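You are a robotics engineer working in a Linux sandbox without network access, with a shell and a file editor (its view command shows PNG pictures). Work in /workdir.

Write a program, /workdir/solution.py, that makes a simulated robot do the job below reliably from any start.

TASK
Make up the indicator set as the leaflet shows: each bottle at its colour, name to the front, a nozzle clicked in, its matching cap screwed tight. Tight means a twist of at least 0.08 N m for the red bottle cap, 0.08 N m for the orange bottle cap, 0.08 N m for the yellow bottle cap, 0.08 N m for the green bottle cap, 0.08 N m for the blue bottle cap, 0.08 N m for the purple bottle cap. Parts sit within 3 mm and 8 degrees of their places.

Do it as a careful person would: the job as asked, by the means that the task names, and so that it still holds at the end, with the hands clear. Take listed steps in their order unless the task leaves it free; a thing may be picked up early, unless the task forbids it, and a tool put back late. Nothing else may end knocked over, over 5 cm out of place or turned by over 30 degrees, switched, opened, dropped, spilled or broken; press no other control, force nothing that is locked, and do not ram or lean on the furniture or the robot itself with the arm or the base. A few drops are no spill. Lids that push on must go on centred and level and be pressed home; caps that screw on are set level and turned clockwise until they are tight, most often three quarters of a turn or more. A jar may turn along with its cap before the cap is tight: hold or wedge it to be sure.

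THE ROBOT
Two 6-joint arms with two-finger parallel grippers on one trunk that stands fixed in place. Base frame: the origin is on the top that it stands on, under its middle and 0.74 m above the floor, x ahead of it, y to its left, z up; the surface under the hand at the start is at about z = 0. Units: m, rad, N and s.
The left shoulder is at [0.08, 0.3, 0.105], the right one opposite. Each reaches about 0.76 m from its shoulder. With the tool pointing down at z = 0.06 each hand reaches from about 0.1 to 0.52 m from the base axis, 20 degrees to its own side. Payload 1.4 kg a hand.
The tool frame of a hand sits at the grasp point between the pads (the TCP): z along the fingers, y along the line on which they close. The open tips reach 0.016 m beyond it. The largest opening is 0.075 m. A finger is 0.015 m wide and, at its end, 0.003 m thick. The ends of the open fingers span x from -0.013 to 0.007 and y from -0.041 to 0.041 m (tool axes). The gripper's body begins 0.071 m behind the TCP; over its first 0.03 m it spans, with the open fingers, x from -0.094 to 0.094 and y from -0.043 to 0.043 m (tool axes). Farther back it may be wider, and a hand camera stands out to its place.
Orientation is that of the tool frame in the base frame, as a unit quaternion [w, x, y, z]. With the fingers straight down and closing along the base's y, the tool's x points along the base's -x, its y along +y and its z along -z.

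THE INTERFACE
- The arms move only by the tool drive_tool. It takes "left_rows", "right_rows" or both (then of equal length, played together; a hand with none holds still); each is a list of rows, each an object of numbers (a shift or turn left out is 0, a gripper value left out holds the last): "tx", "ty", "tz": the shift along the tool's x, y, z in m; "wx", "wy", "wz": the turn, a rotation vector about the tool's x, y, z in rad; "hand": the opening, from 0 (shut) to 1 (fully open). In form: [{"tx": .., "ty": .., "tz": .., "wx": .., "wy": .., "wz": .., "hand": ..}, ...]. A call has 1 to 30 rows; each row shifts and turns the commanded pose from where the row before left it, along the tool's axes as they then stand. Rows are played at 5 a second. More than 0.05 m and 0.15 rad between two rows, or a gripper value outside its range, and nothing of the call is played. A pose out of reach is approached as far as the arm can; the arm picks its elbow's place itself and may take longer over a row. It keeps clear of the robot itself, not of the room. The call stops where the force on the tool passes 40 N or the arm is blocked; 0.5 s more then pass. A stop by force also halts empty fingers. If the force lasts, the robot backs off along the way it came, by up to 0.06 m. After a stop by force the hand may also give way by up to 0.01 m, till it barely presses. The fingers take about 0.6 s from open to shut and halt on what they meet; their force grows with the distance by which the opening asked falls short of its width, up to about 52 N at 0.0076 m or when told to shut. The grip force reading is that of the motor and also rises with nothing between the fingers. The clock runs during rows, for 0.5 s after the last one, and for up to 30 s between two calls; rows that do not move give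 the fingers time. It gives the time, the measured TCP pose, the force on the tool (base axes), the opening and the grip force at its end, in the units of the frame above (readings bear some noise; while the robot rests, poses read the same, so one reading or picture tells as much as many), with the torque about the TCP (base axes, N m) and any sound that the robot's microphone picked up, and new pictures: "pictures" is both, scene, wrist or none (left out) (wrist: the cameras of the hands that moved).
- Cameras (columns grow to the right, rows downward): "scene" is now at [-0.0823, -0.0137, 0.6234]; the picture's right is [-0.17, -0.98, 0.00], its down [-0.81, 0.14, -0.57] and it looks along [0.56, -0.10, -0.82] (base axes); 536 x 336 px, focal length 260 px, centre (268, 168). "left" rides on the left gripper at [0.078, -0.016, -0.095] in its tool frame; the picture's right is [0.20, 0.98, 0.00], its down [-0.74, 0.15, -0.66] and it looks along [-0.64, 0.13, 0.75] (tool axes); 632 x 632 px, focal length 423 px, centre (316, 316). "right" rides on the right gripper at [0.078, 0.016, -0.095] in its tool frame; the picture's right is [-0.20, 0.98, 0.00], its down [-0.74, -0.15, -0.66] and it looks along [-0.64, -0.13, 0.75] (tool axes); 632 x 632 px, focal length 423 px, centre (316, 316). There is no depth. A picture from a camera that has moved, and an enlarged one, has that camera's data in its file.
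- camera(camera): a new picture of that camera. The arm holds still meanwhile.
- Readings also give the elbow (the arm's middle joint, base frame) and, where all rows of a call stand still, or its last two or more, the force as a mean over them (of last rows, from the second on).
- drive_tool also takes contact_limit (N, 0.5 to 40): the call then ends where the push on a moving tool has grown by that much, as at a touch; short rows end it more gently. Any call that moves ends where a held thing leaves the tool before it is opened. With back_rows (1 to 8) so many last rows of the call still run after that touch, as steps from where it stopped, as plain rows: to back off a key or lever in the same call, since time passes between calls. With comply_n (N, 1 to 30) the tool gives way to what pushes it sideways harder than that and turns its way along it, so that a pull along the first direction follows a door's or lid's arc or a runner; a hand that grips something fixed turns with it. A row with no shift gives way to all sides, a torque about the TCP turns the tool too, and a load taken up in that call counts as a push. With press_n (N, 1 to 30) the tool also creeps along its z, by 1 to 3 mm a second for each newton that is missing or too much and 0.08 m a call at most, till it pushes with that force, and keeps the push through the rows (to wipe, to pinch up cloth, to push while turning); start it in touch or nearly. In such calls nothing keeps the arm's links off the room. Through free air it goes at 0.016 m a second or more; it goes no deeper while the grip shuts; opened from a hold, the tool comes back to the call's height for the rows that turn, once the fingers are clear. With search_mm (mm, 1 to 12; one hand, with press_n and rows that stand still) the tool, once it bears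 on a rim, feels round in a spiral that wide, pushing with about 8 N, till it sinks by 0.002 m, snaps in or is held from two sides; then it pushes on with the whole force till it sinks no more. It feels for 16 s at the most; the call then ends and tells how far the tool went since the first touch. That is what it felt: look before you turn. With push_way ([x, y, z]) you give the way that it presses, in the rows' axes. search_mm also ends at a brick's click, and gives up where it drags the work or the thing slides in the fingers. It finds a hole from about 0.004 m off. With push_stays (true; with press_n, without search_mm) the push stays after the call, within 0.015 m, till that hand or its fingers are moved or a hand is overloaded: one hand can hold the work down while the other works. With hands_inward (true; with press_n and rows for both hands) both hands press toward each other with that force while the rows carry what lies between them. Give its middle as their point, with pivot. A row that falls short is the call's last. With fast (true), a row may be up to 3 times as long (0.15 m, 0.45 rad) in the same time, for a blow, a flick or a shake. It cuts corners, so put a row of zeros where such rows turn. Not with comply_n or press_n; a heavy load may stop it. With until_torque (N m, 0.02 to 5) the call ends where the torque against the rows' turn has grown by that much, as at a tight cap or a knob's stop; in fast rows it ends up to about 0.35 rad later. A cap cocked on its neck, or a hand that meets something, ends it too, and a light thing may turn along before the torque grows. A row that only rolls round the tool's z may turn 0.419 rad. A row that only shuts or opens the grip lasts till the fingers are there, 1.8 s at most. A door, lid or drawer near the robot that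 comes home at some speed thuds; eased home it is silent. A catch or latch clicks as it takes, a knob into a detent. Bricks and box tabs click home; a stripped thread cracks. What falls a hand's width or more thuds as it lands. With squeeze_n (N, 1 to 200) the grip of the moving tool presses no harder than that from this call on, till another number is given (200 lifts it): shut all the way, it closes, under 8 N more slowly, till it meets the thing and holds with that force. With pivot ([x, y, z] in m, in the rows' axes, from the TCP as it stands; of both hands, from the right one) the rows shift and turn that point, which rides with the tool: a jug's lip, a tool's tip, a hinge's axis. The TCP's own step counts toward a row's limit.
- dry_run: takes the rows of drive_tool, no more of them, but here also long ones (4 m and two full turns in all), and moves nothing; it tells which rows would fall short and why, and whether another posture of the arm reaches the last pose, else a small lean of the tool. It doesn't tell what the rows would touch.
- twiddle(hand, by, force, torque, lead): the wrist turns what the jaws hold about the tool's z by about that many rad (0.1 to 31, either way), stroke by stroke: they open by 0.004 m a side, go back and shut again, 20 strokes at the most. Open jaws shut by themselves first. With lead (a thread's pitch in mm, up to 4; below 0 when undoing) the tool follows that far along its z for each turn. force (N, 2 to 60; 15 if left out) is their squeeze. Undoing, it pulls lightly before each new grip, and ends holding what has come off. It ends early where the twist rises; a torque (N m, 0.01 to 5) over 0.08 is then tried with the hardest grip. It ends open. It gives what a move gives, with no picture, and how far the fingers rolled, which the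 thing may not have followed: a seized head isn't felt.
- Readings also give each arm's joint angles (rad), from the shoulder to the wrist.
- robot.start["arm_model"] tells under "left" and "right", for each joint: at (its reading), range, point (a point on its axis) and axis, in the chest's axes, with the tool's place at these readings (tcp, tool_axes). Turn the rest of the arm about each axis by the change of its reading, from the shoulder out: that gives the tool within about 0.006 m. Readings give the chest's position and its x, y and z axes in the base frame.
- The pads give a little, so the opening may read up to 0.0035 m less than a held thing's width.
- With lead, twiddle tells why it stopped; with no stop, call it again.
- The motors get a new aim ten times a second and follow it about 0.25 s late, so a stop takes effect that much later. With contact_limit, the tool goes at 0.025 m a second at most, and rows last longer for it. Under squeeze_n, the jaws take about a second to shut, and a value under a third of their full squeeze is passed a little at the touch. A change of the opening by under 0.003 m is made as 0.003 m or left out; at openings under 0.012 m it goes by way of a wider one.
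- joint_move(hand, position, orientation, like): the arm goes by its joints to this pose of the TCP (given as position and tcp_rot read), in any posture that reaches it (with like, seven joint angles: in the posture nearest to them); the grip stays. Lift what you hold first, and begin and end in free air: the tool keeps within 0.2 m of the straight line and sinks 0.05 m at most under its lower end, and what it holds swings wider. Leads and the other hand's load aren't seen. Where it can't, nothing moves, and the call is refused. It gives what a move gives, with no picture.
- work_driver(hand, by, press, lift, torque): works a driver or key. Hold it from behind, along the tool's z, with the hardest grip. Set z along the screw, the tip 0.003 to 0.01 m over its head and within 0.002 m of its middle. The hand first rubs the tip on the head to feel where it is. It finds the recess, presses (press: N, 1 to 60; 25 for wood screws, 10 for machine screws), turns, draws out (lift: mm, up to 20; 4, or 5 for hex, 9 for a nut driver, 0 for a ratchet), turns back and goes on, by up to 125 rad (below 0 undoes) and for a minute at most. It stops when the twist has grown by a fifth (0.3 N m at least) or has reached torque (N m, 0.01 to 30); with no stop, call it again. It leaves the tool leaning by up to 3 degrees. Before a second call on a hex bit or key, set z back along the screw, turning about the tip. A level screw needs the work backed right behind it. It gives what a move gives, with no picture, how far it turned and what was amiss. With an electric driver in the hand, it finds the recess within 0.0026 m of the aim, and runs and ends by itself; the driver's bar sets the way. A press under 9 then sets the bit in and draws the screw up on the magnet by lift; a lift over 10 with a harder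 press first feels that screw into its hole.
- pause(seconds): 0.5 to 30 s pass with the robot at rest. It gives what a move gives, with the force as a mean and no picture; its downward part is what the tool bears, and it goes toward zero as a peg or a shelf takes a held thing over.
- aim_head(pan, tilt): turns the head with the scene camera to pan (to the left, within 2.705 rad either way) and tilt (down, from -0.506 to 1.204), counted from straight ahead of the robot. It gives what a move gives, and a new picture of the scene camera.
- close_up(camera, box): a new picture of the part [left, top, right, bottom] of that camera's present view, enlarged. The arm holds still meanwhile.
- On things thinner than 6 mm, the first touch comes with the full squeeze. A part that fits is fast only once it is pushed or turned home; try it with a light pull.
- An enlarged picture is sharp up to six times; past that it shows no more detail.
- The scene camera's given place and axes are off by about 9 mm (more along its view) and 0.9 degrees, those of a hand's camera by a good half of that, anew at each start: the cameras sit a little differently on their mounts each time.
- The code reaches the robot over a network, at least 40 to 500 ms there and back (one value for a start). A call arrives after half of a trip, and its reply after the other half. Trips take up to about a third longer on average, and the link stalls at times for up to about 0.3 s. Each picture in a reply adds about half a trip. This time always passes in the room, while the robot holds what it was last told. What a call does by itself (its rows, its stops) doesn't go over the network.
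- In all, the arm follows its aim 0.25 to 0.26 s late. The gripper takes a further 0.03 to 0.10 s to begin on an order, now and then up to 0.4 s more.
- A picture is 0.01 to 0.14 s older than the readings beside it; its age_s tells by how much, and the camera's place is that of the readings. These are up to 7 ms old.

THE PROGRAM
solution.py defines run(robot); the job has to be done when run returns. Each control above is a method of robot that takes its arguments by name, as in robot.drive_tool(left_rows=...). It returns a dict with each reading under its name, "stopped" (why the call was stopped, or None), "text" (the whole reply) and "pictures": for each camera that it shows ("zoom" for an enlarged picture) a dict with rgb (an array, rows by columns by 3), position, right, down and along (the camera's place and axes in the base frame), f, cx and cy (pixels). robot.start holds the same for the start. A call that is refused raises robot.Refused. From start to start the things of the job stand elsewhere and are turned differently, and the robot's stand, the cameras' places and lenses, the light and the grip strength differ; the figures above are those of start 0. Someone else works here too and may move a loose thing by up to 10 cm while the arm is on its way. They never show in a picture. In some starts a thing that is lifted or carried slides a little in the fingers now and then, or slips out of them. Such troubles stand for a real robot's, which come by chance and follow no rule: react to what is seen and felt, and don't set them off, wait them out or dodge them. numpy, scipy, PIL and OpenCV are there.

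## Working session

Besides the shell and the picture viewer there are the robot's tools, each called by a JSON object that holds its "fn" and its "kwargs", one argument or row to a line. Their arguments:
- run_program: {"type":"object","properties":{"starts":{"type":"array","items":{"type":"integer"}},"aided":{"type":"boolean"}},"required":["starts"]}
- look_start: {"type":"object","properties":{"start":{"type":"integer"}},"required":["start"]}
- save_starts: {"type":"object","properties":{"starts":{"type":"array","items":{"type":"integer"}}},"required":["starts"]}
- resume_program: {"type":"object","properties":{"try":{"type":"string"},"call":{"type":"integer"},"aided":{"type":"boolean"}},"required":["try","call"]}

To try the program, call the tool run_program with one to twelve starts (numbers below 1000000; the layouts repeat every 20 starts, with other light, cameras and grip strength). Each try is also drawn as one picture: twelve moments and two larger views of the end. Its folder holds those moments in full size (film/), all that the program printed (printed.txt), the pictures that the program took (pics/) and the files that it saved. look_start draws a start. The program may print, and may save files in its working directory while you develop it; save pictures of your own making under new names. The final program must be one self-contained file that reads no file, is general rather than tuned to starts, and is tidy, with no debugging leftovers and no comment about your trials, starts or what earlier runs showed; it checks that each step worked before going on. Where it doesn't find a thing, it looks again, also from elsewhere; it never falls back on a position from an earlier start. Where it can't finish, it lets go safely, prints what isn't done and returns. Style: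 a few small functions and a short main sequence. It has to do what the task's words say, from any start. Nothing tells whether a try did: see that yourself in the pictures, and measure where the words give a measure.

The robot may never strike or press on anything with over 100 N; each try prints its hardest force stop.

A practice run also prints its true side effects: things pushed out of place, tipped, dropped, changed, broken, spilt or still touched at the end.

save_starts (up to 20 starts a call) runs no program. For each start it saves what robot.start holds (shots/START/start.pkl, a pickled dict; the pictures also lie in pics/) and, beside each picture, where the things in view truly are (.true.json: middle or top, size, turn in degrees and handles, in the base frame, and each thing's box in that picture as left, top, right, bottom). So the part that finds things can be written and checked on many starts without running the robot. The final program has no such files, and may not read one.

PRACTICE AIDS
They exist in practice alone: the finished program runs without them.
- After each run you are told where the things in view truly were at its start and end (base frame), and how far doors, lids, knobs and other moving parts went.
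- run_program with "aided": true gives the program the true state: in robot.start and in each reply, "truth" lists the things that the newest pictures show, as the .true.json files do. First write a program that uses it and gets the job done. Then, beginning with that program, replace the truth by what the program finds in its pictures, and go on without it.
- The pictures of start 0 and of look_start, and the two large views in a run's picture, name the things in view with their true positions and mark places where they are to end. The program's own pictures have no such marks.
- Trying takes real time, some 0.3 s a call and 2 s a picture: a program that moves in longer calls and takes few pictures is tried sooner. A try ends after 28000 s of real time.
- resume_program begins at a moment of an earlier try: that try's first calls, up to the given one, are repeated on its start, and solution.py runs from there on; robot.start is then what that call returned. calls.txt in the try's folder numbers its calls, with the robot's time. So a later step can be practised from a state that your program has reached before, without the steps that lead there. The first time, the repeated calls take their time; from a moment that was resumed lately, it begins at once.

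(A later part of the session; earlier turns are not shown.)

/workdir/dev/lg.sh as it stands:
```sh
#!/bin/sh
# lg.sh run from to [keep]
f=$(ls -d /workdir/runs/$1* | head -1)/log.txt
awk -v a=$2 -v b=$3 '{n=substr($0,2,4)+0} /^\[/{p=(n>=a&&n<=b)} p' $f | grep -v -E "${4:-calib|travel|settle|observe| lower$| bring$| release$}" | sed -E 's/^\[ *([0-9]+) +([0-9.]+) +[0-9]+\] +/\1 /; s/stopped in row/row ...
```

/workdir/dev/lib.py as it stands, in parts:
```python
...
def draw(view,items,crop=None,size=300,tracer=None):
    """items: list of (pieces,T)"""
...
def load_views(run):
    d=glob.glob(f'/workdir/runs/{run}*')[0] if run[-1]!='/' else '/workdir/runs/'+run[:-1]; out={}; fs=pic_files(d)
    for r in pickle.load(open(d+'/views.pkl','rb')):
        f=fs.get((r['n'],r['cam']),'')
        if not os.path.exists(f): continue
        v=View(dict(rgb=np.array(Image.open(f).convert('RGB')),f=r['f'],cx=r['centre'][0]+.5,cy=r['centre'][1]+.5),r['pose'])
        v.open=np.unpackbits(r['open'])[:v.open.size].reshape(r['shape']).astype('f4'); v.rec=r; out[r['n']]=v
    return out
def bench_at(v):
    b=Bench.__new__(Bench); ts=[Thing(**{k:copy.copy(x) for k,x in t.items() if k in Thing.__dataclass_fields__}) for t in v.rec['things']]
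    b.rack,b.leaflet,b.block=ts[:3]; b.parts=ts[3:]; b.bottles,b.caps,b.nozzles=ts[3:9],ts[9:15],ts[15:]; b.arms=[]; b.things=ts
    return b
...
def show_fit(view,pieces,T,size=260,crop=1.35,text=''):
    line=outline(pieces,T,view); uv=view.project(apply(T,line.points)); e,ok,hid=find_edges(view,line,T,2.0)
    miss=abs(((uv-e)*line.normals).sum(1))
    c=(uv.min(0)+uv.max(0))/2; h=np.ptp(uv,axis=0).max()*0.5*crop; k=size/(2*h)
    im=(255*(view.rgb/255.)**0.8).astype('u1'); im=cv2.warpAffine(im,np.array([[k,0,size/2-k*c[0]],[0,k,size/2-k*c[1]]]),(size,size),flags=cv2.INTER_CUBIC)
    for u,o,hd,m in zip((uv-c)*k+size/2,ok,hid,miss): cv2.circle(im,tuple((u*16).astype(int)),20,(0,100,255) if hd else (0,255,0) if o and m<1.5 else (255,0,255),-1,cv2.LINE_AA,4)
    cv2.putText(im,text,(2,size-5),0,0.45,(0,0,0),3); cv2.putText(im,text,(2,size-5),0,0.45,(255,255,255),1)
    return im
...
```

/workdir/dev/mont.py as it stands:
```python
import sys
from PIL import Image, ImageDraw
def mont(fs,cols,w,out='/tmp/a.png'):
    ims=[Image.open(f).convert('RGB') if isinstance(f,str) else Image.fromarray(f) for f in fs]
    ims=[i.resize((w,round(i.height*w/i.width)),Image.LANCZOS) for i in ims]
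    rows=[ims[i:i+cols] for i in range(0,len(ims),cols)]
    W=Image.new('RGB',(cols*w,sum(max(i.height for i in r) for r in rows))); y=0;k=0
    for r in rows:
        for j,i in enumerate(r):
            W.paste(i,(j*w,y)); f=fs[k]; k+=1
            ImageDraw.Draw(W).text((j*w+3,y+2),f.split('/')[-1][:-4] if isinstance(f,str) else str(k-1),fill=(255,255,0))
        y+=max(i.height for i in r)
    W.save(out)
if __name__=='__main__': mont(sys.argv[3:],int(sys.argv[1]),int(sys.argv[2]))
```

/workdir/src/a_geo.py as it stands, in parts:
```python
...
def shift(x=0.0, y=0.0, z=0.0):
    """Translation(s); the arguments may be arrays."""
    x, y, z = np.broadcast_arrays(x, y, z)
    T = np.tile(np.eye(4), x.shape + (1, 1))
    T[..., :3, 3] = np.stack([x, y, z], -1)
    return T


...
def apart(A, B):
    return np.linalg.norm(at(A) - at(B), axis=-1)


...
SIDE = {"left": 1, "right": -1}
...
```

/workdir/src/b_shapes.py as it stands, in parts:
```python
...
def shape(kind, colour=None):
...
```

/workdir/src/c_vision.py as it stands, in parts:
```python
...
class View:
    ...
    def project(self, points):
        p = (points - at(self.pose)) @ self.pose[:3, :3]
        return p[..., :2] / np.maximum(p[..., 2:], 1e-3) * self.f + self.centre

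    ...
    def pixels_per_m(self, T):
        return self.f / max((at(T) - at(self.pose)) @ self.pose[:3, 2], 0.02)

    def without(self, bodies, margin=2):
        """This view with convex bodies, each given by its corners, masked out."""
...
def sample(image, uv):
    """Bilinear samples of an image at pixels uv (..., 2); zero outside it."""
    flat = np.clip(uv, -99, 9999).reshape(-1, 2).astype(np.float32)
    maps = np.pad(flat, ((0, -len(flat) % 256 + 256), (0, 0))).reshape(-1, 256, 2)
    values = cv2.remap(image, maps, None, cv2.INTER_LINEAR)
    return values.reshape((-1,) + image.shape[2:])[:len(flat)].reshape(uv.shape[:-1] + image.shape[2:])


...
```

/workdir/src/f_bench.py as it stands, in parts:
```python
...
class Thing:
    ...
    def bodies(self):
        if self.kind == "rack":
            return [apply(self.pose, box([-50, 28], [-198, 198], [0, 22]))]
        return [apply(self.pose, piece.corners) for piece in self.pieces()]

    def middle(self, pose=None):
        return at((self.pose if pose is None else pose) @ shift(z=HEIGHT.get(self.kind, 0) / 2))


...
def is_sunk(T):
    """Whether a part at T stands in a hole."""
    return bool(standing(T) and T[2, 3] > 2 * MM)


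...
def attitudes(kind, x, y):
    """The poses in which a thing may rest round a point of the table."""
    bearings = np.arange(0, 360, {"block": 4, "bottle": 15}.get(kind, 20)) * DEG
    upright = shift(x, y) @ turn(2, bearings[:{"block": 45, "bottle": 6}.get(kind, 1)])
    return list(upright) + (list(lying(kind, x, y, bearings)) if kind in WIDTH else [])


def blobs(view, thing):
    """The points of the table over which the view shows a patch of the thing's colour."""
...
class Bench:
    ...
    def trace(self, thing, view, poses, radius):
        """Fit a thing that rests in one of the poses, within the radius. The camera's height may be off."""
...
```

View /tmp/a.png

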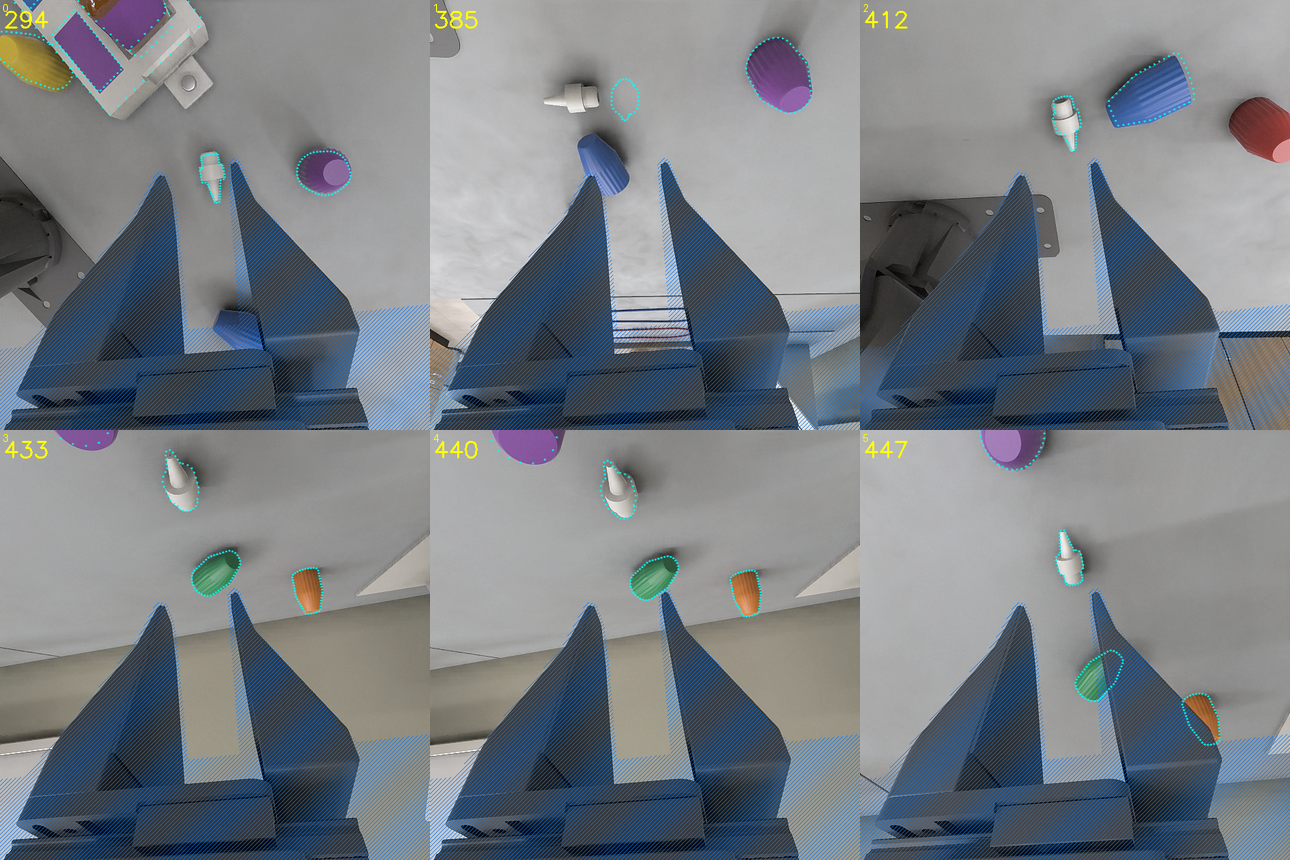

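```bash
cd /workdir && W=250 sh dev/lg.sh 025_start30 365 490 "calib|travel| lower$| bring$| release$" | cut -c1-250
```

```text
365 right {'cl': 5} tool (247.2,-201.1,104.8 h-165 l178.8) w13.8 F [0.6, 0.0, 1.1] g 32.6 stop: row 6 TOUCH {}
366 right {'search_mm': 4, 'press_n': 25} tool (246.2,-201.1,98.6 h-165 l179.8) w13.8 F [0.8, 0.6, 1.2] g 32.3 stop: row 2 it sank and bears again, or is held from two {'went': [-0.0009, -0.0001, -0.0057], 'heard': 'snap'}
368 SNAP fit_nozzle4
368 fit_nozzle 5
368 set_in nozzle
368 plan nozzle (228.2,-345.7,7.5 h-121 l90.0) [0. 0. 0. 0.] right cost 5.70 (217.8,-363.1,18.1 h-121 l145.0) spot (190.0,-420.0,2.0 h30 l15.0) cpu 1.9
368 pick nozzle
370 observe cpu 0.9 orange cap 5.2; yellow cap 3.2; purple cap 3.7; nozzle 1.3 LOST []
370 settle 0 [-0.9 -1.2 1.0 | -0.3 0.6 -0.5] -> [-0.9 -1.2 1.0 | -0.3 0.6 -0.5]
371 right {'cl': 4} tool (218.6,-362.3,18.2 h-121 l145.1) w29.6 F [-0.6, 0.3, 0.9] g 0.0 stop: row 15 TOUCH {}
373 settle 2 [1.2 1.0 -1.5 | 0.0 0.2 -0.1] -> [0.1 0.4 -0.9 | 0.3 -0.2 -0.0]
374 right {'squeeze_n': 35} tool (217.4,-362.8,17.8 h-120 l144.7) w13.5 F [1.1, -0.9, 0.9] g 31.7 
375 put_down
378 hold [0.  0.  0.8 0.  0.7 0. ] foot [0.7 0.4 -0.5 | 0.4 -0.6 0.0] score 1.00 shown 0.42
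378 observe cpu 1.3 purple cap 2.4 LOST []
378 settle 0 [0.5 -1.7 0.0 | -0.1 -0.5 0.0] -> [0.5 -1.7 0.0 | -0.1 -0.5 0.0]
379 right {'cl': 5} tool (186.5,-423.1,37.0 h29 l140.2) w13.5 F [0.2, -0.1, 2.1] g 32.7 
379 settle 0 [1.1 -0.5 4.5 | 0.4 -0.3 -0.9] -> [1.1 -0.5 4.5 | 0.4 -0.3 -0.9]
380 right {'cl': 5} tool (189.1,-420.4,38.1 h29 l138.3) w13.5 F [-0.1, 0.1, 0.4] g 32.6 stop: row 4 TOUCH {}
382 plan nozzle (194.5,-417.3,0.0 h30 l0.0) [0. 0. 0. 0.] right cost 0.39 (193.9,-415.1,25.6 h105 l170.0) spot None cpu 0.1
382 pick nozzle
385 observe cpu 2.1 purple cap 0.5; blue cap NEW (187.1,-483.7,12.5 h115 l90.0); nozzle 18.1 LOST []
385 FAIL pick the nozzle lies otherwise than it seemed
385 FAIL set_in the nozzle lies otherwise than it seemed
385 FAIL fit_nozzle the nozzle lies otherwise than it seemed
385 recover
386 check_bottles
388 rise orange bottle 0.0 [0.0 -0.1 0.0 | -0.2 0.4 0.6] score 0.84 shown 1.00
388 rise purple bottle 1.3 [0.0 -0.2 1.3 | -0.2 -0.4 -0.1] score 0.87 shown 1.00
388 fit_nozzle 1
388 set_in nozzle
388 plan nozzle (360.7,5.8,8.0 h164 l0.0) [0. 0. 0. 0.] right cost 1.56 (358.8,4.7,33.6 h-151 l170.0) spot None cpu 0.1
388 pick nozzle
390 observe cpu 2.1 block 0.6; nozzle 1.6 LOST []
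392 settle 2 [-4.2 1.6 1.3 | -0.0 0.5 -0.5] -> [-0.7 0.5 -1.0 | -0.3 0.3 0.1]
393 right {'cl': 8} tool (360.3,3.1,38.2 h-150 l169.4) w29.6 F [0.0, -0.5, 0.0] g 0.1 
398 settle 5 [1.7 0.0 4.6 | 0.4 -0.5 0.1] -> [-0.0 -0.0 -0.5 | -0.1 0.0 0.1]
399 right {'squeeze_n': 35} tool (358.1,3.9,32.8 h-150 l170.1) w13.5 F [-0.3, -0.8, -0.1] g 33.3 
402 hold [ 0.1 -0.1 -0.5 -0.1 -1.4  0. ] foot [0.4 0.3 0.6 | 1.0 -0.9 0.0] score 1.00 shown 0.32
402 feel_in 4
404 settle 2 [3.0 2.0 0.0 | 1.2 -1.4 -0.5] -> [-0.6 -1.1 -0.1 | 0.0 -0.1 -0.1]
405 right {'cl': 5} tool (243.4,-28.1,111.3 h-134 l171.8) w13.5 F [0.1, 0.3, 0.8] g 33.6 
405 settle 0 [-0.3 0.4 1.1 | -0.1 0.5 0.5] -> [-0.3 0.4 1.1 | -0.1 0.5 0.5]
406 right {'cl': 5} tool (244.0,-28.5,105.9 h-135 l171.1) w13.5 F [0.5, 0.0, 0.7] g 34.0 stop: row 5 TOUCH {}
407 right {'search_mm': 4, 'press_n': 25} tool (243.4,-29.0,98.6 h-135 l169.2) w13.5 F [0.5, 0.0, 1.9] g 33.8 stop: row 2 it sank and bears again, or is held from two {'went': [-0.0008, -0.0012, -0.0063], 'heard': 'snap'}
409 SNAP fit_nozzle1
409 fit_nozzle 5
409 set_in nozzle
409 plan nozzle (178.2,-419.3,7.5 h-173 l90.0) [0. 0. 0. 0.] right cost 7.32 (165.5,-420.9,20.5 h7 l180.0) spot (340.0,-254.5,7.5 h-90 l90.0) cpu 2.1
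409 pick nozzle
412 observe cpu 1.5 blue cap 2.1; nozzle 1.8; red cap NEW (156.0,-532.3,0.0 h0 l0.0) LOST []
412 settle 0 [-1.2 1.2 -0.2 | 0.1 0.3 -0.5] -> [-1.2 1.2 -0.2 | 0.1 0.3 -0.5]
413 right {'cl': 4} tool (164.2,-420.9,27.4 h7 l179.7) w29.6 F [-0.1, -0.1, 0.7] g 0.0 
413 FAIL pick the right arm has come too near to the robot's body
413 FAIL set_in the right arm has come too near to the robot's body
413 FAIL fit_nozzle the right arm has come too near to the robot's body
413 recover
414 check_bottles
416 rise purple bottle 1.3 [0.0 -0.3 1.3 | -0.3 -0.5 -0.1] score 0.92 shown 1.00
416 fit_nozzle 5
416 set_in nozzle
416 plan nozzle (177.0,-418.0,7.5 h-172 l90.0) [0. 0. 0. 0.] right cost 7.36 (164.3,-419.7,20.5 h-172 l180.0) spot (355.5,-390.0,7.5 h180 l90.0) cpu 2.0
416 pick nozzle
418 observe cpu 1.4 red cap 4.4; blue cap 2.8; nozzle 3.5 LOST []
418 settle 0 [-1.1 -1.5 1.9 | -0.3 0.1 0.9] -> [-1.1 -1.5 1.9 | -0.3 0.1 0.9]
419 right {'cl': 4} tool (167.2,-419.6,18.8 h-172 l179.8) w29.6 F [0.9, -0.7, -0.1] g 0.1 stop: row 15 TOUCH {}
421 settle 2 [0.5 -0.2 -4.5 | -0.1 -0.1 0.3] -> [0.4 -0.3 -0.5 | 0.0 -0.2 0.0]
422 right {'squeeze_n': 35} tool (167.3,-420.0,21.3 h-172 l179.8) w13.5 F [-0.1, 0.1, -0.6] g 33.5 
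423 put_down
426 hold [-0.8 -0.  -0.2  0.   1.6 -0.1] foot [0.4 -0.0 -0.1 | -0.0 1.6 0.1] score 0.95 shown 0.45
426 observe cpu 1.2 orange cap 7.0; purple cap 0.0 LOST []
427 settle 1 [-2.4 -1.9 0.0 | -0.2 2.0 0.3] -> [2.1 -1.0 -0.9 | 0.0 0.7 -0.2]
428 right {'cl': 5} tool (344.5,-389.3,32.2 h180 l177.9) w13.5 F [0.5, -0.4, -0.6] g 33.3 
428 settle 0 [2.0 0.6 3.1 | -0.2 -0.5 -0.1] -> [2.0 0.6 3.1 | -0.2 -0.5 -0.1]
429 right {'cl': 5} tool (341.3,-388.3,22.2 h180 l178.2) w13.5 F [0.4, 0.0, -0.3] g 33.0 stop: row 6 TOUCH {}
431 plan nozzle (354.3,-388.4,7.5 h180 l90.0) [0. 0. 0. 0.] right cost 5.17 (333.2,-388.4,17.5 h180 l140.0) spot (340.0,-330.0,2.0 h-90 l15.0) cpu 2.2
431 pick nozzle
433 observe cpu 1.4 orange cap 0.6; green cap 2.5 LOST []
433 FAIL pick the nozzle is not where it was
433 FAIL set_in the nozzle is not where it was
433 FAIL fit_nozzle the nozzle is not where it was
433 recover
434 check_bottles
436 rise purple bottle 1.3 [0.1 -0.2 1.3 | -0.2 -0.4 -0.1] score 0.87 shown 1.00
436 fit_nozzle 5
438 observe cpu 1.9 orange cap 0.0; blue cap 0.0; purple cap 0.8; nozzle NEW (354.9,-389.5,7.5 h180 l90.0) LOST []
438 set_in nozzle
438 plan nozzle (354.9,-389.5,7.5 h180 l90.0) [0. 0. 0. 0.] right cost 6.37 (333.7,-389.4,17.5 h180 l140.0) spot (340.0,-330.0,2.0 h-90 l15.0) cpu 2.1
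438 pick nozzle
440 observe cpu 1.7 orange cap 0.9; green cap 0.6 LOST []
440 FAIL pick the nozzle is not where it was
440 FAIL set_in the nozzle is not where it was
440 FAIL fit_nozzle the nozzle is not where it was
440 recover
441 check_bottles
443 rise purple bottle 1.3 [0.0 -0.3 1.3 | -0.3 -0.5 -0.2] score 0.92 shown 1.00
443 fit_nozzle 5
445 observe cpu 2.1 orange cap 1.0; purple cap 0.8; nozzle NEW (354.9,-388.5,7.5 h180 l90.0) LOST []
445 set_in nozzle
445 plan nozzle (354.9,-388.5,7.5 h180 l90.0) [0. 0. 0. 0.] right cost 7.40 (342.1,-388.5,20.5 h180 l180.0) spot (206.6,-367.8,7.5 h30 l90.0) cpu 1.9
445 pick nozzle
447 observe cpu 1.1 orange cap 0.0; green cap 0.0; purple cap 0.7; nozzle 0.5 LOST []
448 settle 1 [-3.1 -3.0 -1.8 | -0.0 0.0 -0.7] -> [-0.3 -0.4 -0.2 | -0.2 -0.1 -0.2]
449 right {'cl': 4} tool (341.6,-387.8,17.8 h-180 l179.9) w30.7 F [1.2, 0.4, 1.4] g 0.1 stop: row 15 TOUCH {}
452 settle 3 [0.6 0.2 -4.5 | -0.1 -0.0 0.1] -> [0.5 0.8 -0.0 | 0.2 0.1 0.1]
453 right {'squeeze_n': 35} tool (341.7,-387.4,22.2 h-180 l179.8) w0.0 F [-0.2, 0.4, -0.5] g 0.0 
453 FAIL pick the grip on the nozzle has missed
453 FAIL set_in the grip on the nozzle has missed
453 FAIL fit_nozzle the grip on the nozzle has missed
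453 recover
455 check_bottles
457 rise purple bottle 1.3 [0.0 -0.3 1.3 | -0.3 -0.5 -0.2] score 0.89 shown 1.00
457 screw_cap 0
457 set_in red cap
457 plan red cap (160.2,-531.0,-0.0 h-0 l0.0) [0. 0. 0. 0.] right cost 1.22 (159.8,-529.5,21.9 h105 l170.0) spot None cpu 0.1
457 pick red cap
460 observe cpu 2.2 red cap 1.6 LOST []
460 settle 0 [-0.7 1.1 -1.5 | 0.1 0.6 -0.5] -> [-0.7 1.1 -1.5 | 0.1 0.6 -0.5]
461 right {'cl': 4} tool (159.1,-530.4,20.4 h104 l170.0) w41.1 F [-0.2, 0.5, 1.3] g 0.1 stop: row 15 TOUCH {}
463 settle 2 [0.8 -2.5 -5.1 | -0.0 -0.1 -0.7] -> [-0.0 -0.0 -0.8 | 0.1 -0.1 -0.0]
464 right {'squeeze_n': 30} tool (158.2,-529.1,23.4 h105 l169.7) w24.2 F [-0.5, 0.8, 0.2] g 28.0 
468 hold [ 0.1  0.  -1.4  0.1 -5.3 -0. ] foot [1.3 1.3 1.5 | 3.7 -3.8 -0.0] score 0.90 shown 0.44
468 feel_in 4
469 settle 1 [-0.0 -0.8 0.0 | 3.8 -3.8 0.0] -> [-2.2 1.0 0.5 | 0.4 -0.8 0.3]
470 right {'cl': 5} tool (244.7,31.9,107.7 h-135 l175.6) w24.2 F [-0.1, 0.7, 0.2] g 28.1 
471 settle 1 [-0.5 1.1 -0.3 | -0.3 0.1 0.2] -> [0.1 0.6 -0.8 | -0.2 0.4 -0.1]
472 right {'cl': 5} tool (246.3,31.3,98.8 h-135 l174.9) w23.9 F [-0.2, 0.6, -0.4] g 27.8 stop: row 6 TOUCH {}
474 take_hold red cap
477 settle 0 [0.1 0.4 1.9 | -0.2 -0.1 0.1] -> [0.1 0.4 1.9 | -0.2 -0.1 0.1]
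478 left {'cl': 8} tool (246.4,31.0,93.1 h-127 l179.8) w40.6 F [-0.4, 0.2, 0.2] g 0.1 
482 settle 4 [1.1 -0.0 0.1 | 0.1 0.2 0.3] -> [-0.9 0.3 -0.7 | 0.2 0.1 -0.1]
483 left {'squeeze_n': 30} tool (244.8,31.1,93.5 h-128 l179.9) w23.9 F [0.1, 0.5, 0.4] g 27.2 
484 left {'until_torque': 0.2, 'press_n': 3} tool (245.8,31.4,91.7 h8 l179.8) w23.9 F [-0.6, 0.1, 3.9] g 27.4 
484 stroke 31 (np.int64(30), False) [0.5 0.4 -1.3 | -0.1 -0.2 0.7]
488 settle 2 [-0.8 -2.0 -3.3 | 0.2 0.2 -8.3] -> [0.2 0.1 0.1 | -0.0 -0.0 -0.3]
489 left {'squeeze_n': 30} tool (245.6,31.0,93.4 h-127 l180.0) w23.7 F [0.3, -0.5, 0.9] g 27.4 
490 left {'until_torque': 0.2, 'press_n': 3} tool (245.8,32.2,91.3 h8 l179.5) w23.7 F [-0.1, 1.0, 3.2] g 29.0 
490 stroke 31 (np.int64(30), False) [0.5 1.2 -1.7 | -0.4 -0.2 0.6]
```

```bash
cd /workdir && cp -r src /tmp/src_old6 && cat > /tmp/t1.py <<'E'
import sys; sys.path.insert(0,'/workdir/dev')
from lib import *
ims=[]; rows=[]
class Sh(Thing):
    def pieces(self,sunk=False): return shape('nozzle','shaded')[sunk:]
for run in ['025_start30/','025_start39/','025_start22/','025_start36/','023_start24/','024_start27/']:
    V=load_views(run)
    for n,v in V.items():
        if v.rec['cam'] not in SIDE: continue
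        b=bench_at(v)
        for t in b.nozzles:
            if t.pose is None or t.placed or is_sunk(t.pose) or (v.rec['load'] and b.things[v.rec['load']] is t): continue
            if v.pixels_per_m(t.pose)<1500 or not sample(v.open,v.project(t.middle()))>0.5: continue
            f=b.trace(t,v,[t.pose],0.012)
            t.__class__=Sh; g=b.trace(t,v,[t.pose],0.012)
            p=t.pose; neg=[]
            for d in ((0.035,0),(-0.035,0)):
                h=b.trace(t,v,[shift(*d)@p],0.012); neg.append(h.score*(h.shown>0.4))
            t.__class__=Thing
            if f.shown>0.4:
                print(run[-8:],n,'light %.2f/%.2f shaded %.2f/%.2f diff %.1f'%(f.score,f.shown,g.score,g.shown,apart(f.pose,g.pose)*1e3),'neg',np.round(neg,2))
                if f.score<0.7: ims+= [show_fit(v,t.pieces(),f.pose,200,1.8,f'{run[-3:]}{n} L{f.score:.2f}'),show_fit(v,shape('nozzle','shaded'),g.pose,200,1.8,f'S{g.score:.2f}')]
        v.features={}
mont(ims[:48],8,160)
E
timeout 550 python3 /tmp/t1.py > /tmp/t1.txt; wc -l /tmp/t1.txt; awk '{split($4,a,"/"); if (a[1]<0.75) print}' /tmp/t1.txt; grep -o 'neg.*' /tmp/t1.txt | tr -d '[]' | awk '{print $2; print $3}' | sort -n | tail -15 | tr '\n' ' '
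```

```text
79 /tmp/t1.txt
start30/ 161 light 0.54/0.60 shaded 0.89/0.70 diff 4.4 neg [0.   0.32]
start30/ 385 light 0.23/1.00 shaded 0.47/1.00 diff 19.1 neg [0.   0.61]
start30/ 433 light 0.58/1.00 shaded 0.83/1.00 diff 1.0 neg [0.32 0.61]
start30/ 440 light 0.50/1.00 shaded 0.61/1.00 diff 0.4 neg [0.24 0.54]
start30/ 698 light 0.68/0.49 shaded 0.85/0.59 diff 3.7 neg [0.   0.34]
start30/ 779 light 0.56/1.00 shaded 0.75/1.00 diff 0.1 neg [0.21 0.64]
start30/ 786 light 0.66/1.00 shaded 0.89/1.00 diff 0.3 neg [0.33 0.41]
start30/ 805 light 0.70/1.00 shaded 0.88/1.00 diff 0.2 neg [0.1  0.15]
start39/ 41 light 0.68/1.00 shaded 0.95/1.00 diff 3.2 neg [0.17 0.36]
start39/ 65 light 0.62/1.00 shaded 0.88/1.00 diff 0.6 neg [0.18 0.3 ]
start39/ 87 light 0.70/1.00 shaded 0.96/1.00 diff 0.5 neg [0.34 0.68]
start39/ 213 light 0.74/0.91 shaded 0.90/0.91 diff 0.4 neg [0.   0.57]
start39/ 249 light 0.46/0.59 shaded 0.84/0.93 diff 9.5 neg [0.08 0.53]
start39/ 256 light 0.74/0.55 shaded 0.74/0.55 diff 0.0 neg [0.   0.54]
start22/ 284 light 0.71/0.93 shaded 0.93/0.93 diff 0.6 neg [0.34 0.52]
start22/ 301 light 0.62/0.69 shaded 0.97/0.69 diff 0.3 neg [0.19 0.33]
start36/ 578 light 0.03/0.81 shaded 0.00/0.65 diff 7.5 neg [0. 0.]
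start24/ 167 light 0.53/1.00 shaded 0.83/0.79 diff 3.9 neg [0.26 0.38]
start24/ 316 light 0.64/0.55 shaded 0.79/0.60 diff 2.4 neg [0.32 0.29]
start24/ 323 light 0.67/0.45 shaded 0.70/0.57 diff 16.1 neg [0.27 0.3 ]
start24/ 410 light 0.73/1.00 shaded 0.90/1.00 diff 0.1 neg [0.26 0.45]
0.54 0.55 0.56 0.57 0.58 0.59 0.61 0.61 0.62 0.63 0.64 0.64 0.68 0.73 0.76 
```

View /tmp/a.png

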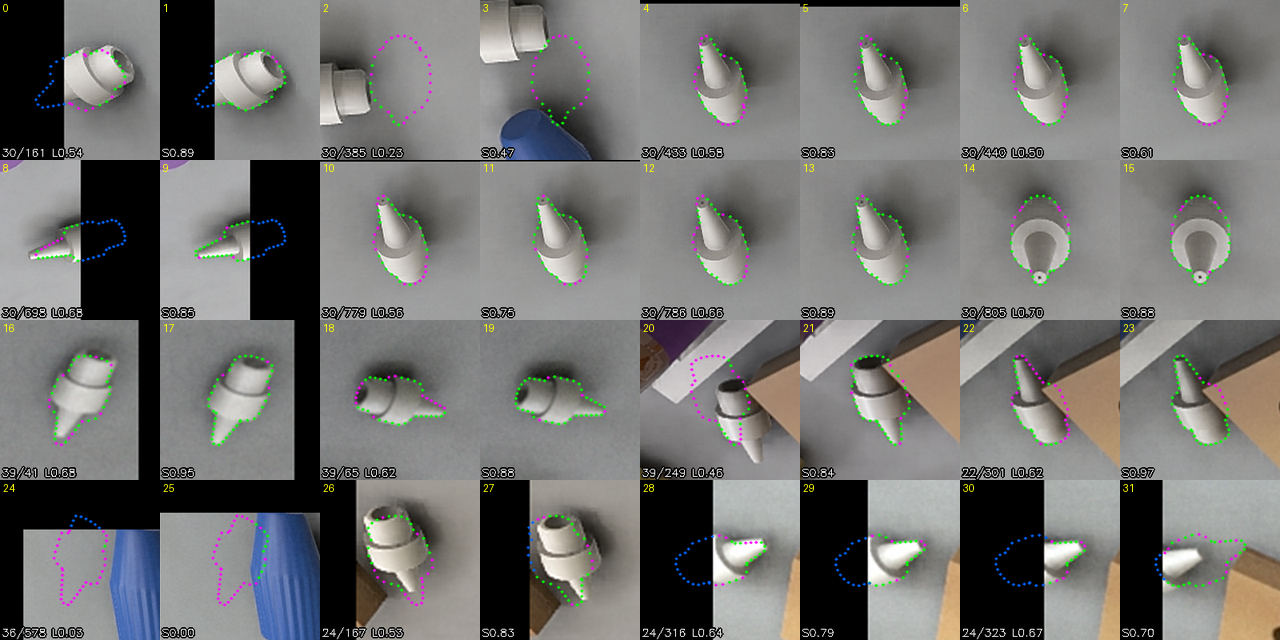

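```bash
cd /workdir && cat > /tmp/t2.py <<'E'
import sys; sys.path.insert(0,'/workdir/dev')
from lib import *
neg=[]
for run in ['025_start30/','025_start39/','025_start22/','023_start24/']:
    V=load_views(run)
    for n,v in V.items():
        if v.rec['cam'] not in SIDE: continue
        b=bench_at(v)
        for t in b.nozzles:
            if t.pose is None or t.placed or is_sunk(t.pose) or (v.rec['load'] and b.things[v.rec['load']] is t): continue
            if v.pixels_per_m(t.pose)<1500 or not sample(v.open,v.project(t.middle()))>0.5: continue
            for d in ((0.035,0),(-0.035,0),(0,0.04),(0,-0.04)):
                h=b.trace(t,v,[shift(*d)@t.pose],0.012)
                if h.shown>0.9: neg.append((round(h.score,2),run[-3:],n,d))
        v.features={}
print(len(neg),sorted(neg)[-10:])
V=load_views('025_start39/'); v=V[304]; b=bench_at(v); t=[t for t in b.nozzles if t.pose is None][0]
known = [k for k in b.things if k is not t and k.pose is not None]
sp=blobs(v.without([body for k in known for body in k.bodies()], 5), t); print(sp)
ims=[draw(v,[(k.pieces(),k.pose) for k in known if k is not b.leaflet])]
for s in sp[:4]:
    f=b.trace(t,v,attitudes('nozzle',*s[:2]),0.012); print(f.score,f.shown); ims.append(show_fit(v,t.pieces(),f.pose,400,1.8,'%.2f'%f.score))
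mont(ims,3,400)
E
timeout 550 python3 /tmp/t2.py
```

```text
166 [(np.float64(0.36), '24/', 64, (0, -0.04)), (np.float64(0.36), '24/', 410, (-0.035, 0)), (np.float64(0.36), '39/', 133, (0, -0.04)), (np.float64(0.37), '24/', 225, (0, -0.04)), (np.float64(0.38), '24/', 41, (0, -0.04)), (np.float64(0.38), '24/', 43, (0, -0.04)), (np.float64(0.4), '22/', 321, (0.035, 0)), (np.float64(0.4), '24/', 31, (0, -0.04)), (np.float64(0.44), '22/', 614, (0.035, 0)), (np.float64(0.46), '24/', 62, (0, -0.04))]
[array([0.6095, 0.0697, 0.0155]), array([ 0.3429, -0.0364,  0.0155]), array([0.7299, 0.364 , 0.0155]), array([0.28  , 0.0213, 0.0155]), array([0.5032, 0.0488, 0.0155]), array([0.3695, 0.0484, 0.0155]), array([0.6382, 0.3199, 0.0155])]
0.37142857142857144 1.0
0.21052631578947367 0.4523809523809524
0.4482758620689655 0.7073170731707317
0.25 1.0
```

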